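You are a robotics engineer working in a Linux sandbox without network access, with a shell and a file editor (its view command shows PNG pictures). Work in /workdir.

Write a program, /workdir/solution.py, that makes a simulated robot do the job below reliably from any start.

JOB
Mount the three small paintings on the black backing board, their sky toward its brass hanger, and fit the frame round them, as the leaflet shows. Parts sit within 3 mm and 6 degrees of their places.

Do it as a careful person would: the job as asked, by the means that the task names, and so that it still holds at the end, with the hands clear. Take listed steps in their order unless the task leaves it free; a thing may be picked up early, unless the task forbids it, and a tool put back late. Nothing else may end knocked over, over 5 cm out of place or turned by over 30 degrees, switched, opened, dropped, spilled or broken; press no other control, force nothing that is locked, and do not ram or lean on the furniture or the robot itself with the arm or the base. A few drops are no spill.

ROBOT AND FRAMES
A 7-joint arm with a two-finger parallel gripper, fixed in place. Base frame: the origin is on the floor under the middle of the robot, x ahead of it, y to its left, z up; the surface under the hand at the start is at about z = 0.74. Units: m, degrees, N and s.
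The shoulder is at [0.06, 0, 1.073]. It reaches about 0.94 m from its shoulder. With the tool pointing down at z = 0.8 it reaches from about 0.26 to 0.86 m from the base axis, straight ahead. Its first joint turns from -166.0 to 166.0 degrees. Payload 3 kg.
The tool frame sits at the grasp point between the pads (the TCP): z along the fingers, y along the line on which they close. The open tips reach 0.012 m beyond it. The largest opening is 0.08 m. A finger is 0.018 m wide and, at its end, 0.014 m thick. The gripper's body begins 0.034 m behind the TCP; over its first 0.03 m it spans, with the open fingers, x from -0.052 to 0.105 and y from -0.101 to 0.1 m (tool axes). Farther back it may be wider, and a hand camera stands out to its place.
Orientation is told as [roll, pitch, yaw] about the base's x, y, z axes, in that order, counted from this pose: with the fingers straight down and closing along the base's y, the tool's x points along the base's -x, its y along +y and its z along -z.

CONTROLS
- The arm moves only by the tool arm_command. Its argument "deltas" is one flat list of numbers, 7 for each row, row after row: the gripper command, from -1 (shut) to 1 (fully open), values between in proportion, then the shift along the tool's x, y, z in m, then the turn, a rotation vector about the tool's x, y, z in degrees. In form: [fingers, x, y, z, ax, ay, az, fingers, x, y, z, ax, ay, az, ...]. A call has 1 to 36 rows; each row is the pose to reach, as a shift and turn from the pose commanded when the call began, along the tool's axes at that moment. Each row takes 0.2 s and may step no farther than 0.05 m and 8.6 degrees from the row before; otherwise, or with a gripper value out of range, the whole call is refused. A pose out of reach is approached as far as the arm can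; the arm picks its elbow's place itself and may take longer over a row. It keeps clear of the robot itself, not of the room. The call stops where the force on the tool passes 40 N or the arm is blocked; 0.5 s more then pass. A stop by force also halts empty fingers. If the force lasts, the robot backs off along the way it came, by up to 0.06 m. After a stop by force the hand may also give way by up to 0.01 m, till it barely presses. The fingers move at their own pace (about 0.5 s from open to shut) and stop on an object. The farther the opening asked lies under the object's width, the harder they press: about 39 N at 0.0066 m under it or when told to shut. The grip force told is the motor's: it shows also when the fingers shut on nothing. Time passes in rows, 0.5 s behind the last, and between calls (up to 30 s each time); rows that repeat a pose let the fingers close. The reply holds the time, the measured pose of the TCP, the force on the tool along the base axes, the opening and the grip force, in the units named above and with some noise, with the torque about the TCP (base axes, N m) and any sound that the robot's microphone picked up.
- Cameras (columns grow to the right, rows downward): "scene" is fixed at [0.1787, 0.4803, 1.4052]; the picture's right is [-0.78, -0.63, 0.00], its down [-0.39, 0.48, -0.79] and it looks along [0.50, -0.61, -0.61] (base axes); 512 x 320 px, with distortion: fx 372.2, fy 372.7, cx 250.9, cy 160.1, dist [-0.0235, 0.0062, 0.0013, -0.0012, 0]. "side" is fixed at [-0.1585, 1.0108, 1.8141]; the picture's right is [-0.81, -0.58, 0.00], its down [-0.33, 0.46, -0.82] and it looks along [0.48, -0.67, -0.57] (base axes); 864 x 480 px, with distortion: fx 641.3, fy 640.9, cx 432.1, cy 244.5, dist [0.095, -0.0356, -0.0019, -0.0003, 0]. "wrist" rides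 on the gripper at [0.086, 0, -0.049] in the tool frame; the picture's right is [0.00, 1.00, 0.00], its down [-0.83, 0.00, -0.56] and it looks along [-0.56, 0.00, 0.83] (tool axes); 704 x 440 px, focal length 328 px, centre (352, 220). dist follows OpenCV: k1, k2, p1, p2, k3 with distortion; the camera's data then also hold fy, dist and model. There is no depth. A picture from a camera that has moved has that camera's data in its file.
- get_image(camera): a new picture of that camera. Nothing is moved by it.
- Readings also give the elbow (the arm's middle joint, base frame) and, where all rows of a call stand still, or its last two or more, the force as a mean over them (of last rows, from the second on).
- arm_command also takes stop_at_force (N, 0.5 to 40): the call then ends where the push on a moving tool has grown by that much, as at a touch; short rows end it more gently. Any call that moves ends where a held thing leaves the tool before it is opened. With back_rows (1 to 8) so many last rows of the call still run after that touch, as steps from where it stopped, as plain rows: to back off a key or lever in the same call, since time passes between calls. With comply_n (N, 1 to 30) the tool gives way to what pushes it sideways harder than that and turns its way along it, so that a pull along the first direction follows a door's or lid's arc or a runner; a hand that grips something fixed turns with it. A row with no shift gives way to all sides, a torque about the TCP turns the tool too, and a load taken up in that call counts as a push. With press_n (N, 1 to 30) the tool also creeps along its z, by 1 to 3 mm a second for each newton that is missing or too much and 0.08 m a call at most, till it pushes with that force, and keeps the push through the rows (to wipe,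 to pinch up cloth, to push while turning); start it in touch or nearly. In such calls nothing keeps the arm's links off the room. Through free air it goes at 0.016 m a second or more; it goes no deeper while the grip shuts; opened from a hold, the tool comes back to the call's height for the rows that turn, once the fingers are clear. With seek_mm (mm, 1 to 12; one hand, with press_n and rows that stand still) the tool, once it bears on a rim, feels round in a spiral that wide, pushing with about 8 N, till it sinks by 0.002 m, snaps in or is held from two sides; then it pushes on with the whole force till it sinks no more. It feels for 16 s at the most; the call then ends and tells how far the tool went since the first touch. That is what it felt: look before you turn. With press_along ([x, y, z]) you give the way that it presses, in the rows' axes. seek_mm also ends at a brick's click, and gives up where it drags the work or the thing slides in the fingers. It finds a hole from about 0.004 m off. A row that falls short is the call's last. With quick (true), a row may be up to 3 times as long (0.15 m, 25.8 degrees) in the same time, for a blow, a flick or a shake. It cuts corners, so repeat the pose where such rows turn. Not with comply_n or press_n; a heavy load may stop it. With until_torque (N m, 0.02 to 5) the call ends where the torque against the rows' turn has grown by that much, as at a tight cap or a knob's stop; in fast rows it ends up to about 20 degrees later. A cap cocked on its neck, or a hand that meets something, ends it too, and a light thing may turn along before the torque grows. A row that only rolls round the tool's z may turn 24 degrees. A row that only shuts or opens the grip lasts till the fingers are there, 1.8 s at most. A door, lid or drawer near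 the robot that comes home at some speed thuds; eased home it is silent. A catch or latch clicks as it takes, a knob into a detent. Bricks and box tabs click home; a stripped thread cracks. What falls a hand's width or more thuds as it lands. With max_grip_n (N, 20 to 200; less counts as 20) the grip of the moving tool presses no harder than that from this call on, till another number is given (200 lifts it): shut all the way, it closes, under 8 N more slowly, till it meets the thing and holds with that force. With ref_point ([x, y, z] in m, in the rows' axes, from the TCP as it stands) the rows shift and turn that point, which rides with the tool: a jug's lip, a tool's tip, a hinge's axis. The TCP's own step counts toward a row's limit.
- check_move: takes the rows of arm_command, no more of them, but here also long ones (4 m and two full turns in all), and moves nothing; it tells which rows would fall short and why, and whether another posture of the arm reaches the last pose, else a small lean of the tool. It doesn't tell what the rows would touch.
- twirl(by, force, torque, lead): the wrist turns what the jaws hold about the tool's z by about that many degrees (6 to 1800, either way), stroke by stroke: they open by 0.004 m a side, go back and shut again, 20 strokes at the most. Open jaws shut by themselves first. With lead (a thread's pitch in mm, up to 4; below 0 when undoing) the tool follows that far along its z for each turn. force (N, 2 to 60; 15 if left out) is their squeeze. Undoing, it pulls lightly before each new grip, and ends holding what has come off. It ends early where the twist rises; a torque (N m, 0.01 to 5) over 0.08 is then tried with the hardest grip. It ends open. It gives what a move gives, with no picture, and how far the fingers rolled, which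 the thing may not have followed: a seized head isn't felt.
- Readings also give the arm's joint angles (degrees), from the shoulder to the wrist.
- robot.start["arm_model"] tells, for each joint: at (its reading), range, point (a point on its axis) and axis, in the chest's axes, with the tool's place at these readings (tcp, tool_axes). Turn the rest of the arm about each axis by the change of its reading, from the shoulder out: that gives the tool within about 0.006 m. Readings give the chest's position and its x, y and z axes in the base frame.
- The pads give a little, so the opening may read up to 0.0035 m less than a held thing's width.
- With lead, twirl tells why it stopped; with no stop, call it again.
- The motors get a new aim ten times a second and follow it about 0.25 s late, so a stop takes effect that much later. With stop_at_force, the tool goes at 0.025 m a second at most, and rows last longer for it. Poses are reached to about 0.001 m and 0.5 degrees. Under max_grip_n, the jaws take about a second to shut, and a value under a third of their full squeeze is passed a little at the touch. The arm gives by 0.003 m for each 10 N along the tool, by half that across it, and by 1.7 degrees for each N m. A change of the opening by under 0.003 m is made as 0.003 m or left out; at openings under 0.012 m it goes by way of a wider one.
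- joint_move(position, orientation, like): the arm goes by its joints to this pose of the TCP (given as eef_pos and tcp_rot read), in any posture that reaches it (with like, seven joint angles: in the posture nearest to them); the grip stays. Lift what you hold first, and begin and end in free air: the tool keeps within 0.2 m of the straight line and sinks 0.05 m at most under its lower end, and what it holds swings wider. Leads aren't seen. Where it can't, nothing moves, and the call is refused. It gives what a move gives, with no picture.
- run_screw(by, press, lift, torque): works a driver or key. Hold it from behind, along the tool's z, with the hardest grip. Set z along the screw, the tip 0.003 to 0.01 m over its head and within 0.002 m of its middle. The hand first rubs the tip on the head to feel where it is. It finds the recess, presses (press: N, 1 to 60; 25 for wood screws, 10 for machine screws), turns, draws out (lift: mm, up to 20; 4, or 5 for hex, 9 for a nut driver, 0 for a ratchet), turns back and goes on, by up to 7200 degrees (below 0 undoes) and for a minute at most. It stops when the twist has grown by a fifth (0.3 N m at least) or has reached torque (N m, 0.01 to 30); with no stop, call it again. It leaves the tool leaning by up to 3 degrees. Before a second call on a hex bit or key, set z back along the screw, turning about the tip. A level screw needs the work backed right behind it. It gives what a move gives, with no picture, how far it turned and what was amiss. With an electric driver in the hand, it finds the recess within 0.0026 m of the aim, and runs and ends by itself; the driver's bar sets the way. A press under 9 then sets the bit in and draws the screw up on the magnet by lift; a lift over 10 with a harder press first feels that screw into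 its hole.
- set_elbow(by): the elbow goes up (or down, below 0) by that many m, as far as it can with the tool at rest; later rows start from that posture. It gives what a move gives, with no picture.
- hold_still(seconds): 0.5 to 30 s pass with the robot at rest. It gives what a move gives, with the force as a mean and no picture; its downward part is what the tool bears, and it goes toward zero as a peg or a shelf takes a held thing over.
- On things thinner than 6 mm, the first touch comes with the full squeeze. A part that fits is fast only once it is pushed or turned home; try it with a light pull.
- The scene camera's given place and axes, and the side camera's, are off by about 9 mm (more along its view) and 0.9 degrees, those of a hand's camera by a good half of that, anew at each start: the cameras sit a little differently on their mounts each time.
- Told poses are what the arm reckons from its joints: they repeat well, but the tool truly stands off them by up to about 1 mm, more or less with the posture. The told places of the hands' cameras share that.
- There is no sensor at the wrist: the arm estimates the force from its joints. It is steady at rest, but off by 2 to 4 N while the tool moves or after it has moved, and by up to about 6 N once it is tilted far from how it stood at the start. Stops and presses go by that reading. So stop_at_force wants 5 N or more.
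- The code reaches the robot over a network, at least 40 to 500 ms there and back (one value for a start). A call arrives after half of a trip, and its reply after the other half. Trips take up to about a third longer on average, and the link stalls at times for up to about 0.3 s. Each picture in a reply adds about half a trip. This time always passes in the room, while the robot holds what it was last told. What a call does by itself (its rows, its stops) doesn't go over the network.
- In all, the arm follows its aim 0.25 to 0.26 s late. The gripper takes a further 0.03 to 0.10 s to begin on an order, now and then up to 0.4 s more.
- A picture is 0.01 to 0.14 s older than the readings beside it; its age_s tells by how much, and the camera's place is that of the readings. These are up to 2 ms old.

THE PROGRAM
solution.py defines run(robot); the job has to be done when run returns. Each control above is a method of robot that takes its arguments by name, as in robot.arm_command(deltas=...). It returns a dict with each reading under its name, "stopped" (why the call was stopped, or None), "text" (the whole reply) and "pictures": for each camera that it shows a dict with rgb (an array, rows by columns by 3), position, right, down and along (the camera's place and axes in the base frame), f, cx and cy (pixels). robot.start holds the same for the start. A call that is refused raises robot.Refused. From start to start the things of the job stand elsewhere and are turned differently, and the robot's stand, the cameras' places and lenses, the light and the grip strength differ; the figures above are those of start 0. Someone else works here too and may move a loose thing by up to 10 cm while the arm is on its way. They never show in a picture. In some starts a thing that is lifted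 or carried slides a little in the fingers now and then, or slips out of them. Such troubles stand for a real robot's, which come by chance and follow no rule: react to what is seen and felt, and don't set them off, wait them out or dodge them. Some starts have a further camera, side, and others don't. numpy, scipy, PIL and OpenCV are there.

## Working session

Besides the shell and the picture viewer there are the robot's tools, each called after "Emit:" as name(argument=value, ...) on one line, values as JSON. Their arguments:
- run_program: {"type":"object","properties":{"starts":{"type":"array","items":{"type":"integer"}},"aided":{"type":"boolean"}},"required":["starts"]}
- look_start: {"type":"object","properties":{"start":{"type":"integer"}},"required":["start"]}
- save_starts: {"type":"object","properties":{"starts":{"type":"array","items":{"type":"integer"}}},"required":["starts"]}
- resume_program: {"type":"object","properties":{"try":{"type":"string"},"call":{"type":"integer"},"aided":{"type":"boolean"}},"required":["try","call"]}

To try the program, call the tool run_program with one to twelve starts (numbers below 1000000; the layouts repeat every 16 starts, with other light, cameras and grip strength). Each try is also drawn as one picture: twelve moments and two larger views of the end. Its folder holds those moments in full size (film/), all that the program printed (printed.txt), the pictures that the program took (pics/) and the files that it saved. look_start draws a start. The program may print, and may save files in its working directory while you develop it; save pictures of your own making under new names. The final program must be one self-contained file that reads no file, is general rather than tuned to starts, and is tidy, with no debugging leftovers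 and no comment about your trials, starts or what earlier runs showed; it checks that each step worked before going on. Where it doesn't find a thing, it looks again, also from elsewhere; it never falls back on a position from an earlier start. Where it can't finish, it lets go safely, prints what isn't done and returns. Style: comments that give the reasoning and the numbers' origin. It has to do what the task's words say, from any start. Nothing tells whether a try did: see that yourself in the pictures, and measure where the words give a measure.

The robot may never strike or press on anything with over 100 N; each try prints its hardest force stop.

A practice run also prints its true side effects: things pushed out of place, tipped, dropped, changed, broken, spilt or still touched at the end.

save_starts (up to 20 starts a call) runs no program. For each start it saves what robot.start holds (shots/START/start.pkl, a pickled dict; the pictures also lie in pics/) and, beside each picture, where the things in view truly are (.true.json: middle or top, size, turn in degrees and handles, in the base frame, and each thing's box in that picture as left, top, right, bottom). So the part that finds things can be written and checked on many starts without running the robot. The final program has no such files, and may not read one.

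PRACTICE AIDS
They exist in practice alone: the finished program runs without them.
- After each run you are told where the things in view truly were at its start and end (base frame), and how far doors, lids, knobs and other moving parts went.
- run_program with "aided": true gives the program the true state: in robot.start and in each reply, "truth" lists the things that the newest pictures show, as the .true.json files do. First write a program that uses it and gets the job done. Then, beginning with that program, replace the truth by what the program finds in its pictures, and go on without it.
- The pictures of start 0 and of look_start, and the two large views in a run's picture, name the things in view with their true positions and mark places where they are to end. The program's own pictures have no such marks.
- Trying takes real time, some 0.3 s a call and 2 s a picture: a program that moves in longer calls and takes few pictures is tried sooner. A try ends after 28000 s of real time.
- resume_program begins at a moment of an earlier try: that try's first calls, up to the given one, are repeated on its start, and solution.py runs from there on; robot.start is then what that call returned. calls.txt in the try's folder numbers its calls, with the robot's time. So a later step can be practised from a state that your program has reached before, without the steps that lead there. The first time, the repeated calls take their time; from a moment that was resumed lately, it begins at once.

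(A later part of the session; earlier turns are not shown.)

```bash
cd /workdir && wc -l src/*.py dev/*.py && cat dev/build.sh && cat src/a_geometry.py
```

```text
  227 src/a_geometry.py
  316 src/b_vision.py
  136 src/c_arm.py
  448 src/d_job.py
   50 src/z_debug.py
   35 dev/base0.py
   57 dev/collect.py
   35 dev/lib.py
   98 dev/meas.py
   13 dev/mont.py
    7 dev/pk.py
   78 dev/rolltest.py
   20 dev/rp.py
   20 dev/t_cal.py
   15 dev/t_close.py
   47 dev/t_dims.py
   15 dev/t_survey.py
 1617 total
#!/bin/bash
# build.sh [final]
cd /workdir; if [ "$1" = final ]; then cat src/[a-y]_*.py > solution.py; else cat src/[a-z]_*.py > solution.py; fi; python -m py_compile solution.py && wc -l solution.py
"""Mount three paintings on a backing board and fit the frame round them.

All measuring is done with the wrist camera. Each thing is a small model of convex solids:
a colour pattern finds it roughly, and a fit of its edges gives its pose to a few tenths of
a millimetre. The camera's own mounting is first calibrated on the backing board. Each part
is measured again in the fingers, in the same picture as the board, before it is lowered.

Poses are 4 x 4 matrices in the base frame. Lengths are in metres, angles in degrees.
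"""
import collections
import itertools

import cv2
import numpy as np
from scipy.spatial.transform import Rotation

MM = 0.001
TABLE = 0.74  # height of the table top, from the job sheet
TRAY_TOP = TABLE + 6 * MM


# --------------------------------------------------------------------------- poses

def shift(x=0.0, y=0.0, z=0.0):
    pose = np.eye(4)
    pose[:3, 3] = x, y, z
    return pose


def turn(axes, angles):
    pose = np.eye(4)
    pose[:3, :3] = Rotation.from_euler(axes, angles, degrees=True).as_matrix()
    return pose


def flat(x, y, z, yaw):
    return shift(x, y, z) @ turn("z", yaw)


def twist(step):
    """The pose for a shift (m) and a rotation vector (rad)."""
    pose = shift(*step[:3])
    pose[:3, :3] = Rotation.from_rotvec(step[3:]).as_matrix()
    return pose


def untwist(pose):
    return np.r_[pose[:3, 3], Rotation.from_matrix(pose[:3, :3]).as_rotvec()]


def apart(a, b):
    """Distance and angle between two poses."""
    step = untwist(inv(a) @ b)
    return np.linalg.norm(step[:3]), np.degrees(np.linalg.norm(step[3:]))


def carry(pose, points):
    return points @ pose[:3, :3].T + pose[:3, 3]


def yaw_of(pose):
    return np.degrees(np.arctan2(pose[1, 0], pose[0, 0]))


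def tilt_of(pose):
    return np.degrees(np.arccos(np.clip(pose[2, 2], -1, 1)))


def grid(xs, ys, zs):
    return np.array(list(itertools.product(xs, ys, zs)), float)


inv = np.linalg.inv
UP = np.array([0.0, 0.0, 1.0])
DOWN = np.diag([-1.0, 1.0, -1.0, 1.0])  # the tool's axes at roll = pitch = yaw = 0


# --------------------------------------------------------------------------- models

class Solid:
    """An upright convex prism. `top` and `side` name the colour cues of its faces.

    Without a `side` cue, the sides don't stand out and only the top's outline is used.
    """

    def __init__(self, outline, low, high, top, side):
        outline = np.array(outline, float) * MM
        along = np.roll(outline, -1, axis=0) - outline
        walls = np.c_[along[:, 1], -along[:, 0], np.zeros(len(along))]
        walls /= np.linalg.norm(walls, axis=1, keepdims=True)
        foot = np.c_[outline, np.full(len(outline), low * MM)]
        head = np.c_[outline, np.full(len(outline), high * MM)]
        self.corners = np.r_[foot, head]
        self.normals = np.r_[walls, [UP, -UP]]
        self.offsets = np.r_[(walls * foot).sum(1), high * MM, -low * MM]
        self.edges = []  # two ends, then the normal and cue of the faces to the left and right
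        for i, wall in enumerate(walls):
            j = (i + 1) % len(walls)
            if side is None:
                self.edges += [(head[i], head[j], UP, top, -UP, top)]
            else:
                self.edges += [(head[i], head[j], UP, top, wall, side),
                               (foot[j], foot[i], -UP, side, wall, side),
                               (foot[j], head[j], wall, side, walls[j], side)]

    def holds(self, points, margin):
        return (points @ self.normals.T < self.offsets + margin).all(-1)

    def hides(self, eye, points):
        """Whether the line of sight to each point passes through the solid."""
        rate = (points - eye) @ self.normals.T
        room = self.offsets - 0.3 * MM - self.normals @ eye  # shrunk: its own edges stay visible
        at = room / np.where(np.abs(rate) < 1e-9, 1e-9, rate)
        enter = np.where(rate <= -1e-9, at, 0).max(1)
        leave = np.where(rate > -1e-9, at, 1).min(1)
        return enter < np.minimum(leave, 1)


class Model:
    """A rigid thing: its solids, points along their edges, and its colour pattern.

    The pattern is a list of (x, y, z, cue, weight) in mm; a negative weight forbids the cue.
    """

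    def __init__(self, name, solids, pattern, edges=None, creases=True):
        self.name, self.solids, self.pattern = name, solids, pattern
        self.creases = creases  # whether edges between two visible faces show in a picture
        rows = []
        for a, b, *faces in edges or [edge for solid in solids for edge in solid.edges]:
            length = np.linalg.norm(b - a)
            # Corners are rounded and blurred, so the points keep 2.5 mm from them. The square
            # root keeps long edges from outvoting the short ones that fix the lengthwise place.
            if length > 10 * MM:
                for s in np.linspace(2.5 * MM, length - 2.5 * MM, int(1.5 * np.sqrt(length / MM))):
                    rows.append((a + (b - a) * s / length, (b - a) / length, *faces))
        self.points, self.tangents, normal_a, cue_a, normal_b, cue_b = map(np.array, zip(*rows))
        self.normals = np.stack([normal_a, normal_b], 1)
        self.cues = np.array([[CUES.index(a), CUES.index(b)] for a, b in zip(cue_a, cue_b)])
        self.corners = np.concatenate([solid.corners for solid in solids])


def box(x, y, length, width):
    return [(x - length / 2, y - width / 2), (x + length / 2, y - width / 2),
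            (x + length / 2, y + width / 2), (x - length / 2, y + width / 2)]


CUES = ["wood", "gilt", "paint", "grey", "black", "tray", "table", "paper",
        "green", "warm", "sky", "sea"]

# Sizes (mm) are those of the edges as the camera sees them; rounding makes them some 0.5 mm
# less than the parts' full sizes. A model's origin is the middle of its underside. Its +y
# points to the hanger (board), the sky (painting) or the gilt inner side (moulding).
PLATE_TOP = 9 * MM
BLOCKS = (-76, 0, 76)
PEG_HEIGHT = 9 * MM  # above the plate; the blocks stand 7 mm high
PEGS = [Solid(box(x * sx, y * sy, 9, 9), 9, 18, "wood", None)  # 6 mm thick, with a margin
        for x, y in ((127, 18), (85, 41)) for sx in (-1, 1) for sy in (-1, 1)]


def board_model():
    plate = Solid(box(0, 0, 274.1, 102), 0.2, 8.4, "black", "black")
    blocks = [Solid(box(x, 0, 43.7, 23.7), 8.4, 15.2, "wood", None) for x in BLOCKS]
    pattern = [(x, y, 9, "black", 1) for x in range(-120, 121, 20) for y in (-30, 30)]
    pattern += [(x, 0, 9, "black", 2) for x in (-115, -38, 38, 115)]
    pattern += [(x + dx, 0, 15, "wood", 2) for x in BLOCKS for dx in (-14, 0, 14)]
    pattern += [(x, y, 9, "black", -1) for x in range(-120, 121, 40) for y in (-62, 62)]
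    pattern += [(x, 62, 3, "gilt", 3) for x in (-7, 7)]  # the brass hanger
    return Model("backing board", [plate] + blocks, pattern, creases=False)


def painting_model(name, rows):
    """`rows` is the picture in 10 mm cells, sky first: green, warm, light and dark blue."""
    cue = {"g": "green", "o": "warm", "l": "sky", "d": "sea"}
    pattern = [(10 * i - 30, 20 - 10 * j, 16, cue[cell], 1)
               for j, row in enumerate(rows) for i, cell in enumerate(row) if cell in cue]
    model = Model(name, [Solid(box(0, 0, 69.5, 49.5), 0.5, 16, "paint", "grey")], pattern)
    model.length, model.width, model.height = 70 * MM, 50 * MM, 16 * MM
    model.markings = [(np.array(mark[:3]) * MM, UP, mark[3], True) for mark in pattern]
    return model


def moulding_model(name, length):
    outer, inner = length / 2 - 0.5, length / 2 - 20.1
    body = Solid([(-outer, -9.9), (outer, -9.9), (inner, 9.9), (-inner, 9.9)], 0.5, 25.9,
                 "wood", "wood")
    gilt_edge = (np.array([-inner, 3.4, 25.9]) * MM, np.array([inner, 3.4, 25.9]) * MM,
                 UP, "gilt", -UP, "wood")
    xs = np.linspace(-inner, inner, 9)
    pattern = [(x, y, 24, "wood", 1) for x in xs for y in (-6, 0, 6)]
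    pattern += [(x, y, 24, "wood", -0.4) for x in xs for y in (-22, 22)]
    pattern += [(s * (inner + 8), 0, 24, "wood", 1) for s in (-1, 1)]
    pattern += [(s * (outer + d), 0, 24, "wood", -1) for s in (-1, 1) for d in (5, 15)]
    model = Model(name, [body], pattern, body.edges + [gilt_edge])
    model.length, model.width, model.height = length * MM, 20 * MM, 26 * MM
    # Gilt on one strip and nowhere else tells the top from the three other long faces.
    strips = [(y, z, (0, 0, up)) for y in (-6.3, 6.3) for z, up in ((26, 1), (0, -1))]
    strips += [(10 * side, z, (0, side, 0)) for side in (-1, 1) for z in (5, 21)]
    model.markings = [(np.array([x, y, z]) * MM, normal, "gilt", (y, z) == (6.3, 26))
                      for x in xs for y, z, normal in strips]
    return model


BOARD = board_model()
LIGHTHOUSE = painting_model("lighthouse painting",
                            ["ooo.ooo", "gg..ooo", "ggg..oo", "gggggg.", "ggggggg"])
SUNSET = painting_model("sunset painting",
                        ["oooooo.", "oooooo.", "ooooooo", "dd...dd", "dd...dd"])
BOAT = painting_model("sailing boat painting",
                      ["lllllll", ".ll.lll", "oll..ll", "dd...dd", "dd...dd"])
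LONG = moulding_model("long moulding", 273)
SHORT = moulding_model("short moulding", 101)
PAINTINGS = (LIGHTHOUSE, SUNSET, BOAT)

# The leaflet is an A3 sheet that leans back on a foot, 265 mm high; 20 mm are added at either
# side. Its origin is the middle of its lower edge, and +y points to its back.
LEAFLET = Solid([(0, 0), (193, 0), (125, 265)], -230, 230, "paper", None)
LEAFLET_AXES = turn("xz", (90, 90))
LEAFLET_PATTERN = [(x, y, 0, "paper", weight) for x in range(-200, 201, 25)
                   for y, weight in ((10, 1), (-10, -1))]
LEAFLET_PATTERN += [(x, 10, 0, "paper", -2) for x in (-230, 230)]

# The leaflet's steps in their order, each with the part's seat on the board.
STEPS = [(model, flat(x * MM, y * MM, PLATE_TOP, yaw)) for model, x, y, yaw in (
    (LIGHTHOUSE, BLOCKS[0], 0, 0), (SUNSET, BLOCKS[1], 0, 0), (BOAT, BLOCKS[2], 0, 0),
    (LONG, 0, 41, 180), (LONG, 0, -41, 0), (SHORT, -127, 0, -90), (SHORT, 127, 0, 90))]
```

```bash
cd /workdir && cat src/b_vision.py
```

```text
# --------------------------------------------------------------------------- pictures

def ramp(value, zero, one):
    return np.clip((value - zero) / (one - zero), 0, 1)


def colour_cues(rgb):
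    """How well (0 to 1) each pixel fits each cue; `rgb` is 1, 1, 1 on the bare table.

    Ratios of the channels hardly change with light and shade. With u = log(R/G) and
    v = log(G/B), the hue v/u is 0.75 on a tray, 1.1 to 1.5 on wood and 2.7 on gilt. Grey
    things lie at (u, v) = (0.08, -0.03), the green hill at (-0.6, 0.7), the boat's sky at
    v = -0.35 and the sea at v = -0.7. The board is 0.43 times as bright as the table.
    """
    log = np.log(rgb + 0.01)
    u, v, bright = log[..., 0] - log[..., 1], log[..., 1] - log[..., 2], rgb.max(-1)
    hue = v / np.maximum(u, 0.05)
    neutral = ramp(np.hypot(u - 0.06, v + 0.02), 0.24, 0.14)
    yellowish = ramp(hue, 0.88, 1.05) * ramp(v, 0.12, 0.22) * ramp(u, -0.05, 0.03)
    cue = {
        "wood": yellowish * ramp(u, 0.6, 0.5),
        "gilt": yellowish * ramp(hue, 1.6, 2.0),
        "grey": neutral * ramp(bright, 0.2, 0.35),
        "black": neutral * ramp(bright, 0.68, 0.55),
        "tray": ramp(hue, 1.05, 0.88) * ramp(hue, 0.3, 0.5) * ramp(u, 0.15, 0.25),
        "table": ramp(np.hypot(u, v), 0.12, 0.06) * ramp(bright, 0.35, 0.5),
        "paper": neutral * ramp(u, 0.03, 0.07) * ramp(bright, 0.6, 0.8),
        "green": ramp(u, -0.15, -0.3) * ramp(v, 0.2, 0.35),
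        "warm": yellowish * ramp(bright, 0.7, 0.9),
        "sky": ramp(v, -0.12, -0.2) * ramp(v, -0.58, -0.48) * ramp(u, 0.1, 0.0),
        "sea": ramp(v, -0.48, -0.58) * ramp(u, 0.0, -0.15),
    }
    cue["paint"] = np.minimum(cue["green"] + cue["warm"] + cue["sky"] + cue["sea"], 1)
    return np.stack([cue[name] for name in CUES], -1).astype(np.float32)


def finger_corners(gap, side):
    """A finger in the tool frame: 18 x 14 mm at its tip, thicker toward the gripper's body."""
    corners = np.r_[grid((-9, 9), (0, 14), (12,)), grid((-11, 11), (0, 27), (-34,))] * MM
    return (corners + (0, gap / 2, 0)) * (1, side, 1)


def pose_of_picture(picture):
    axes = np.c_[picture["right"], picture["down"], picture["along"]]
    pose = shift(*picture["position"])
    pose[:3, :3] = Rotation.from_matrix(axes).as_matrix()
    return pose


class Camera:
    """What is common to all wrist pictures: the mounting and the colour of the table."""

    def __init__(self, picture, tool):
        self.told_mount = inv(tool) @ pose_of_picture(picture)
        self.error = np.eye(4)  # from the told pose to the true one
        self.calibrated = False
        self.table = None

    def balance(self, picture):
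        """The table fills most of a wide view, so the median is its colour."""
        self.table = np.median(picture["rgb"].reshape(-1, 3), axis=0).astype(np.float32)


class View:
    """One wrist picture."""

    def __init__(self, camera, picture, gap):
        self.camera, self.focal = camera, picture["f"]
        self.centre = np.array([picture["cx"], picture["cy"]]) - 0.5  # pixel centres at integers
        self.told = pose_of_picture(picture)
        self.tool = self.told @ inv(camera.told_mount)
        rgb = picture["rgb"].astype(np.float32) / camera.table
        self.cues = colour_cues(cv2.GaussianBlur(rgb, (0, 0), 0.7))
        # Edges are measured with the gamma undone, else the lens's blur widens bright things.
        self.light = cv2.GaussianBlur(rgb ** 2.2, (0, 0), 0.7)
        self.open = np.zeros(rgb.shape[:2], np.float32)  # 1 where no finger is in the way
        self.open[3:-3, 3:-3] = 1
        for side in (-1, 1):
            self.open[self.outline(carry(self.tool, finger_corners(gap, side)), 6)] = 0

    @property
    def pose(self):
        return self.told @ self.camera.error

    def pixels(self, points):
        seen = carry(inv(self.pose), points)
        depth = np.maximum(seen[..., 2:], 0.005)  # what lies behind lands far outside the picture
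        return (seen[..., :2] / depth * self.focal + self.centre).astype(np.float32)

    def outline(self, points, grow=0):
        """The mask of the points' convex hull, grown by so many pixels."""
        hull = np.round(cv2.convexHull(self.pixels(points)) * 8).astype(np.int32)
        mask = cv2.fillConvexPoly(np.zeros(self.open.shape, np.uint8), hull, 1, shift=3)
        if grow:
            cv2.polylines(mask, [hull], True, 1, 2 * grow, shift=3)
        return mask > 0

    def cue(self, name):
        return np.ascontiguousarray(self.cues[..., CUES.index(name)])

    def clear_of(self, things):
        """1 where neither a finger nor one of the (model, pose) things is in the picture."""
        mask = self.open.copy()
        for model, pose in things:
            for solid in model.solids:
                mask[self.outline(carry(pose, solid.corners), 1)] = 0
        return mask


def sample(image, pixels):
    flat_pixels = pixels.reshape(len(pixels), -1, 2).astype(np.float32)
    values = cv2.remap(image, flat_pixels, None, cv2.INTER_LINEAR)
    return values.reshape(pixels.shape[:-1] + image.shape[2:])


# --------------------------------------------------------------------------- finding

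def search(views, pattern, area, floor, known=(), count=1, cell=4 * MM, turn_step=5):
    """The best places for a colour pattern in area = (x0, x1, y0, y1), as (score, flat pose).

    The pictures are mapped onto level planes, in which the pattern is tried at every cell and
    turn. A perfect match scores 1. The `known` things are left out of the pictures.
    """
    pad = int(max(np.hypot(x, y) for x, y, *_ in pattern) * MM / cell) + 1
    xs = np.arange(area[0] - pad * cell, area[1] + pad * cell, cell)
    ys = np.arange(area[2] - pad * cell, area[3] + pad * cell, cell)
    masks = [view.clear_of(known) for view in views]
    plans = {}
    for z, cue in {mark[2:4] for mark in pattern}:
        plane = np.stack(np.meshgrid(xs, ys, floor + z * MM, indexing="ij"), -1)[:, :, 0]
        total, seen = 0.5e-3, 1e-3  # what no picture shows counts as a half
        for view, mask in zip(views, masks):
            pixels = view.pixels(plane)
            total = total + sample(view.cue(cue) * mask, pixels)
            seen = seen + sample(mask, pixels)
        plans[z, cue] = total / seen
    nx, ny = len(xs) - 2 * pad, len(ys) - 2 * pad
    best, best_yaw = np.full((nx, ny), -1e3), np.zeros((nx, ny))
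    places = np.array([(x, y, 0) for x, y, *_ in pattern]) * MM / cell
    for yaw in np.arange(0, 360, turn_step):
        score = np.zeros((nx, ny), np.float32)
        cells = np.round(carry(turn("z", yaw), places)).astype(int) + pad
        for (i, j, _), (_, _, z, cue, weight) in zip(cells, pattern):
            score += weight * plans[z, cue][i:i + nx, j:j + ny]
        best_yaw[score > best] = yaw
        best = np.maximum(best, score)
    best /= sum(max(mark[4], 0) for mark in pattern)
    found, near = [], int(20 * MM / cell)
    for _ in range(count):
        i, j = np.unravel_index(best.argmax(), best.shape)
        found.append((best[i, j], flat(xs[i + pad], ys[j + pad], floor, best_yaw[i, j])))
        best[max(i - near, 0):i + near + 1, max(j - near, 0):j + near + 1] = -1e3
    return found


def find_edges(view, model, pose, things, radius):
    """Look for the model's edges within `radius` (m) of where `pose` puts them.

    Creases between faces of one colour are easily mistaken; they are used only when close.
    Returns the model's points in view, the pixels found, the edges' normals in the picture,
    and which of the points met an edge at all.
    """
    eye = view.pose[:3, 3]
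    sight = carry(inv(pose), eye) - model.points
    distance = np.linalg.norm(sight, axis=1)
    scale = view.focal / distance  # pixels per metre
    # How wide (pixels) the faces beside each edge look, taking them as 18 mm deep. A face under
    # 4 pixels is a sliver in shade, and the edge that shows is that of its wide neighbour.
    widths = np.einsum("nfk,nk->nf", model.normals, sight) * (18 * MM * scale / distance)[:, None]
    sliver = 4 if model.creases else 0
    front = widths.argmax(1)
    outline = (widths.min(1) < sliver) | (model.cues[:, 0] != model.cues[:, 1])
    use = (widths.max(1) > sliver) & (outline | (radius < 2.5 * MM and model.creases))
    points = carry(pose, model.points)
    pixels = view.pixels(points)
    use &= sample(view.open, pixels) > 0.99
    for other, other_pose in things:
        back = inv(other_pose)
        for solid in other.solids:
            use &= ~solid.hides(carry(back, eye), carry(back, points))
    along = view.pixels(carry(pose, model.points + MM * model.tangents)) - pixels
    use &= np.linalg.norm(along, axis=1) > 0.25 * scale * MM
    if not use.any():
        return np.zeros((0, 3)), np.zeros((0, 2)), np.zeros((0, 2)), np.zeros(0, bool)

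    index = np.flatnonzero(use)
    pixels, along, front, outline = pixels[use], along[use], front[use], outline[use]
    along /= np.linalg.norm(along, axis=1, keepdims=True)
    # The normal points away from the face that is turned most to the camera.
    normal = np.c_[-along[:, 1], along[:, 0]] * (1 - 2 * front[:, None])

    reach = max(2.0, radius * np.median(scale[use]))
    offsets = np.arange(-np.ceil(reach) - 2, np.ceil(reach) + 2.1, 0.5)
    line = pixels[:, None] + offsets[:, None] * normal[:, None]
    colour = np.mean([sample(view.light, line + k * along[:, None]) for k in (-1.5, 0, 1.5)], 0)
    rise = np.linalg.norm(colour[:, 6:-2] - colour[:, 2:-6], axis=-1)
    contrast = rise / (2.2 * np.sqrt(colour[:, 4:-4].max(-1) + 0.01))  # as the eye would rate it
    # An edge counts by its contrast, if the right colour lies inside it. On an outline it
    # counts less if the same colour lies outside too: that would be wood grain or a brush stroke.
    own = np.zeros(line.shape[:2], np.float32)
    for cue in np.unique(model.cues[index, front]):
        rows = model.cues[index, front] == cue
        own[rows] = sample(view.cue(CUES[cue]), line[rows])
    inside, outside = own[:, :-8], own[:, 8:]
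    offsets = offsets[4:-4]
    merit = np.sqrt(contrast) * (0.1 + inside) * (1 - 0.7 * outside * outline[:, None])
    merit *= np.exp(-0.5 * (offsets / reach) ** 2) * (sample(view.open, line)[:, 4:-4] > 0.99)
    peak = np.zeros_like(merit, bool)
    peak[:, 1:-1] = (rise[:, 1:-1] >= rise[:, :-2]) & (rise[:, 1:-1] > rise[:, 2:])
    at = np.clip((merit * peak).argmax(1), 1, len(offsets) - 2)
    rows = np.arange(len(index))
    before, top, after = (rise[rows, at + k] for k in (-1, 0, 1))
    met = peak[rows, at] & (contrast[rows, at] > 0.04) & (inside[rows, at] > 0.2)  # grain: 0.02
    offset = offsets[at] + 0.25 * (before - after) / np.minimum(before - 2 * top + after, -1e-6)
    return model.points[index], pixels + offset[:, None] * normal, normal, met


def slack(shifts, turns):
    """How far (mm, degrees) a pose may be from its first guess, along the thing's own axes."""
    return np.r_[np.broadcast_to(shifts, 3) * MM, np.radians(np.broadcast_to(turns, 3))]


def lying(pose, across, up, tilt, yaw):
    """The slack of a thing that rests on something, whichever of its faces is down."""
    upward = pose[2, :3] ** 2
    return slack(across + (up - across) * upward, tilt + (yaw - tilt) * upward)


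Fit = collections.namedtuple("Fit", "pose share")  # share: of edge points within a pixel


def fit(views, model, guess, spread, others=(), radius=8 * MM, riders=(), calibrate=False):
    """Move the model until its edges lie on those in the pictures (Gauss-Newton, robust).

    `others` are things that may hide it, `riders` things that sit on it and move with it.
    With `calibrate`, the camera's mounting error is fitted along with the pose.
    """
    pose, camera = guess.copy(), views[0].camera
    error_before = camera.error
    firm = 1 / np.r_[spread, slack(10, 1.5) if calibrate else slack(1e-6, 1e-6)] ** 2
    members = [(model, np.eye(4)), *riders]
    radii = [radius]
    while radii[-1] > 0.7 * MM:
        radii.append(radii[-1] * 0.6)
    for radius in radii + radii[-1:]:
        things = [(member, pose @ place) for member, place in members] + list(others)
        edges = [(view, place, *find_edges(view, member, pose @ place, things, radius))
                 for view in views for member, place in members]
        for _ in range(4):
            slopes, misses, weights = [], [], []
            for view, place, points, pixels, normal, met in edges:
                points, to_camera = carry(place, points), inv(view.pose) @ pose
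                seen = carry(to_camera, points)
                scale = view.focal / seen[:, 2]
                miss = ((seen[:, :2] * scale[:, None] + view.centre - pixels) * normal).sum(1)
                slope = scale[:, None] * np.c_[normal, -(normal * seen[:, :2]).sum(1) / seen[:, 2]]
                own = slope @ to_camera[:3, :3]
                slopes.append(np.c_[own, np.cross(points, own), -slope, np.cross(slope, seen)])
                misses.append(np.where(met, miss, 99))
                weights.append(met / (1 + (miss / np.maximum(0.5, 0.35 * radius * scale)) ** 2))
            slope, miss, weight = map(np.concatenate, (slopes, misses, weights))
            off = np.r_[untwist(inv(guess) @ pose), untwist(inv(error_before) @ camera.error)]
            step = -np.linalg.solve((slope.T * weight) @ slope + np.diag(firm),
                                    slope.T @ (weight * miss) + firm * off)
            pose = pose @ twist(step[:6])
            if calibrate:
                camera.error = camera.error @ twist(step[6:])
    return Fit(pose, (np.abs(miss) < 1.0).sum() / max(len(miss), 20))


def likeness(views, model, pose, known=()):
    """How well (0 to 1) the colours on a part's faces are those of its markings."""
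    points, normals, cues, wanted = map(np.array, zip(*model.markings))
    right, seen = np.zeros(len(points)), np.zeros(len(points))
    for view in views:
        sight = carry(inv(pose), view.pose[:3, 3]) - points
        facing = (sight * normals).sum(1) > 0.2 * np.linalg.norm(sight, axis=1)
        pixels = view.pixels(carry(pose, points))
        shown = facing * sample(view.clear_of(known), pixels)
        for cue in set(cues):
            right += (cues == cue) * shown * (1 - np.abs(sample(view.cue(cue), pixels) - wanted))
        seen += shown
    # The few marks that want a colour weigh as much as the many that forbid it.
    return np.mean([right[group].sum() / seen[group].sum()
                    for group in (wanted, ~wanted) if seen[group].sum() > 2] or [0])


def attitudes(model, guess):
    """The ways a part may lie where its pattern was found."""
    if model in PAINTINGS:
        return [guess]
    poses = []
    for yaw, roll in itertools.product((0, 180), (0, 90, -90, 180)):
        middle = (model.width if roll % 180 else model.height) / 2
        poses.append(guess @ flat(0, 0, middle, yaw) @ turn("x", roll) @ shift(z=-model.height / 2))
    return poses


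def find_parts(views, model, area, known, floor=TRAY_TOP, cell=4 * MM, count=4):
    """The fits of all parts of one kind in the area, the best first."""
    fits = []
    for score, guess in search(views, model.pattern, area, floor, known, count, cell):
        if score < 0.55:
            break
        if any(model.solids[0].holds(carry(inv(other.pose), guess[:3, 3] + 10 * MM * UP), 5 * MM)
               for other in fits):
            continue
        tries = [fit(views, model, pose, lying(pose, 10, 4, 3, 8), known, 12 * MM)
                 for pose in attitudes(model, guess)]
        best = max(tries, key=lambda f: f.share + 0.5 * likeness(views, model, f.pose, known))
        best = fit(views, model, best.pose, slack(10, 8), known, 4 * MM)
        if best.share > 0.6 and likeness(views, model, best.pose, known) > 0.7:
            fits.append(best)
    return sorted(fits, key=lambda found: -found.share)
```

```bash
cd /workdir && cat src/c_arm.py src/z_debug.py
```

```text
# --------------------------------------------------------------------------- the arm

class Trouble(Exception):
    """A step went wrong in a way that a fresh look and another try may mend."""


SHOULDER = np.array([0.06, 0.0, 1.073])
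FINGERTIP = 11.5 * MM  # beyond the TCP


def azimuth(point):
    return np.degrees(np.arctan2(point[1], point[0] - SHOULDER[0]))


def wrist_turn(tool):
    """The tool's yaw from the arm's own direction; the last joint allows -119 to 209."""
    _, _, z, w = Rotation.from_matrix((tool @ DOWN)[:3, :3]).as_quat()
    return (2 * np.degrees(np.arctan2(z, w)) - azimuth(tool[:3, 3]) + 135) % 360 - 135


def reachable(tool):
    """A quick test from the arm's build, to sort out poses before check_move is asked.

    The wrist lies 0.207 m behind the TCP and 0.088 m off the tool's axis, and at most 0.719 m
    from the shoulder. Stretched that far the arm is slow to settle, so 12 mm are kept in hand.
    """
    flange = tool[:3, 3] - 0.207 * tool[:3, 2]
    x, y, z = tool[:3, :3].T @ (SHOULDER - flange)
    return (np.hypot(np.hypot(x, y) - 0.088, z) < 0.707 and np.hypot(*flange[:2]) > 0.33
            and -115 < wrist_turn(tool) < 205)


def between(start, goal, shares):
    """Poses on the straight way; the tool turns the way round that the last joint allows."""
    ends = []
    for pose in (start, goal):
        yaw = wrist_turn(pose) + azimuth(pose[:3, 3])
        ends.append(np.r_[pose[:3, 3], yaw, untwist(turn("z", -yaw) @ pose @ DOWN)[3:]])
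    states = [ends[0] + (ends[1] - ends[0]) * share for share in shares]
    return [flat(*state[:4]) @ twist(np.r_[0, 0, 0, state[4:]]) @ DOWN for state in states]


def way_length(start, goal):
    """Distance and angle along the way that between() takes."""
    poses = between(start, goal, np.linspace(0, 1, 5))
    return np.sum([apart(a, b) for a, b in zip(poses, poses[1:])], axis=0)


def aim(target, distance, yaw, down):
    """The tool pose whose camera looks at the target, `down` degrees below the level."""
    tool = turn("yz", (down - 56, yaw)) @ DOWN  # with the fingers upright it looks 56 down
    eye = np.array([0.086, 0, -0.049]) + distance * np.array([-0.56, 0, 0.83])
    return shift(*(np.asarray(target) - carry(tool, eye))) @ tool


def finger_points(gap):
    """Points 3 mm apart on both fingertips, and on the fingers' outer faces."""
    tip = grid(np.linspace(-9, 9, 7), np.linspace(0, 14, 6), (FINGERTIP / MM,))
    back = np.array([(x, 14 + (12 - z) * 0.28, z) for x in (-9, 0, 9) for z in (6, 0, -6, -12)])
    points = np.r_[tip, back] * MM + (0, gap / 2, 0)
    return np.r_[points, points * (1, -1, 1)]


# The underside of the gripper's body as the job sheet gives it, then the wrist behind it.
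BODY = np.r_[grid(np.linspace(-52, 105, 8), np.linspace(-100, 100, 11), (-34,)),
             grid((-52, 105), (-100, 0, 100), (-100,)),
             grid((-65, 0, 65), (-65, 0, 65), (-160, -230))] * MM


class Arm:
    """Moves, grip and pictures, with the latest readings."""

    def __init__(self, robot):
        self.robot, self.grip, self.load = robot, 1.0, None
        self.read(robot.start)
        self.camera = Camera(robot.start["pictures"]["wrist"], self.tool)

    def read(self, reply):
        self.tool = shift(*reply["eef_pos"]) @ turn("xyz", reply["tcp_rot"]) @ DOWN
        self.gap = reply["finger_gap"]

    def rows(self, poses):
        steps = [untwist(inv(self.tool) @ pose) for pose in poses]
        return [float(value) for step in steps
                for value in (self.grip, *step[:3], *np.degrees(step[3:]))]

    def send(self, poses, **options):
        reply = self.robot.arm_command(deltas=self.rows(poses), **options)
        self.read(reply)
        if self.load and self.gap < self.load.width - 4 * MM:
            name, self.load = self.load.name, None
            raise Trouble(f"the {name} slipped out of the fingers")
        return reply["stopped"]

    def can_go(self, *goals):
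        """Whether check_move finds the straight ways through these poses in reach."""
        poses = [pose for a, b in zip((self.tool, *goals), goals)
                 for pose in between(a, b, (0.25, 0.5, 0.75, 1))]
        try:
            return "every row is in reach" in self.robot.check_move(deltas=self.rows(poses))["text"]
        except self.robot.Refused:
            return False

    def move(self, goal):
        """Through free air, easing in and out; more gently with a part in the fingers."""
        pace = (0.03, 6.5) if self.load else (0.045, 8.0)  # m and degrees a row, at the fastest
        needed = 1.5 * (way_length(self.tool, goal) / pace).max()  # easing peaks at 1.5 x the mean
        calls = int(needed / 32) + 1
        shares = np.linspace(0, 1, int(needed / calls) + 3)[1:]
        for stage in between(self.tool, goal, np.arange(1, calls + 1) / calls):
            poses = between(self.tool, stage, shares ** 2 * (3 - 2 * shares))
            stopped = self.send(poses + [stage])  # the repeated row lets the arm settle
            distance, angle = apart(self.tool, stage)
            if stopped or distance > 6 * MM or angle > 3:
                raise Trouble(f"the arm did not get through ({stopped or 'out of reach'})")

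    def feel(self, goal, force=8, step=1.5 * MM):
        """Toward the goal until something pushes back with `force` N; tells if it did."""
        count = int(min(apart(self.tool, goal)[0] / step, 35)) + 1
        poses = between(self.tool, goal, np.arange(1, count + 1) / count)
        return bool(self.send(poses, stop_at_force=force))

    def open_to(self, gap):
        self.grip, self.load = float(np.clip(gap / 0.04 - 1, -1, 1)), None
        self.send([self.tool] * 2)

    def rise(self, height):
        self.move(shift(z=height) @ self.tool)

    def picture(self):
        return self.robot.get_image(camera="wrist")["pictures"]["wrist"]

    def look(self):
        return View(self.camera, self.picture(), self.gap)




# ======== DEV ONLY ========
import time as _t, pickle as _pk, traceback as _tb
_print = print
_LOG = open('log.txt', 'w'); _N = [0, 0, 0.0]; _VIEWS = []
def log(*a): _print(f'[{_N[0]} t{_N[2]:.0f}]', *a, file=_LOG, flush=True)
def print(*a): _print(f'[{_N[0]}]', *a); log('PRINT', *a)
def show(T): return f'({T[0,3]*1e3:.1f},{T[1,3]*1e3:.1f},{T[2,3]*1e3:.1f}) y{yaw_of(T):.1f} t{tilt_of(T):.1f}'
def rel(T): u = untwist(T); return f'{np.round(u[:3]*1e3,1)} {np.round(np.degrees(u[3:]),1)}'
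class _Robot:
    def __init__(s, r): s.r = r; s.start = r.start; s.Refused = r.Refused
    def __getattr__(s, n):
        def f(**k):
            o = getattr(s.r, n)(**k); _N[0] += 1; _N[2] = o.get('time_s', _N[2])
            if n == 'arm_command':
                log('  arm', len(k['deltas'])//7, {a: b for a, b in k.items() if a != 'deltas'} or '', o['eef_pos'], o['tcp_rot'], 'F', o['contact_force'], 'gap', o['finger_gap'], o['stopped'] or '', 'elbow z', o['elbow'][2], [l for l in o['text'].split('\n') if 'sound' in l or 'reach' in l] or '')
            elif n == 'check_move' and 'every row' not in o['text']: log('  check', o['text'][:300].replace('\n', ' '))
            return o
        return f
_vi = View.__init__
def _v(s, camera, picture, gap):
    _vi(s, camera, picture, gap); s.n = _N[0]
    _pk.dump(dict(picture=picture, gap=gap, error=camera.error, table=camera.table, mount=camera.told_mount), open(f'v{s.n:03d}.pkl', 'wb'))
View.__init__ = _v
_fit = fit; _FITS = []
def fit(views, model, guess, spread, others=(), radius=8*MM, riders=(), calibrate=False):
    f = _fit(views, model, guess, spread, others, radius, riders, calibrate)
    _FITS.append(dict(call=_N[0], views=[v.n for v in views], model=model.name, guess=guess, spread=spread, radius=radius, pose=f.pose, share=f.share, others=[(m.name, p) for m, p in others], riders=[(m.name, p) for m, p in riders]))
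    if radius < 11*MM or model is BOARD: log(f'    fit#{len(_FITS)-1}', model.name[:6], [v.n for v in views], f'{f.share:.2f}', show(f.pose), 'd', rel(inv(guess) @ f.pose))
    return f
def _wrap(name, after=None):
    g = getattr(Job, name)
    def f(s, *a):
        log('>', name, *[x.name if isinstance(x, Model) else x for x in a if isinstance(x, (int, Model))]); r = g(s, *a)
        if after: log('<', name, after(s, r, *a))
        return r
    setattr(Job, name, f)
_wrap('calibrate', lambda s, r: f'cam {rel(s.arm.camera.error)} board {show(s.board)} leaflet {show(s.leaflet)}')
_wrap('survey', lambda s, r, w: '; '.join(m.name[:6] + show(p) for m, p in s.loose))
_wrap('inspect', lambda s, r, st: '; '.join(f'{i}:{rel(inv(STEPS[i][1]) @ p)}' for i, p in s.seated.items()))
_wrap('choose_grasp', lambda s, r, *a: f'cost {r.cost:.1f} {rel(r.tool @ DOWN)} gap {r.gap}')
_wrap('measure_hold', lambda s, r, v: rel(inv(s.hold) @ DOWN))
for _n in ('examine', 'take', 'mount', 'set_aside', 'do_step', 'seek_board', 'stand_up'): _wrap(_n)
_run = run
def run(robot):
    t0 = _t.process_time()
    try: _run(_Robot(robot))
    except Exception: print(_tb.format_exc())
    finally: _pk.dump(_FITS, open('fits.pkl', 'wb')); print(f'time {_N[2]:.0f} cpu {_t.process_time()-t0:.0f}')
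```

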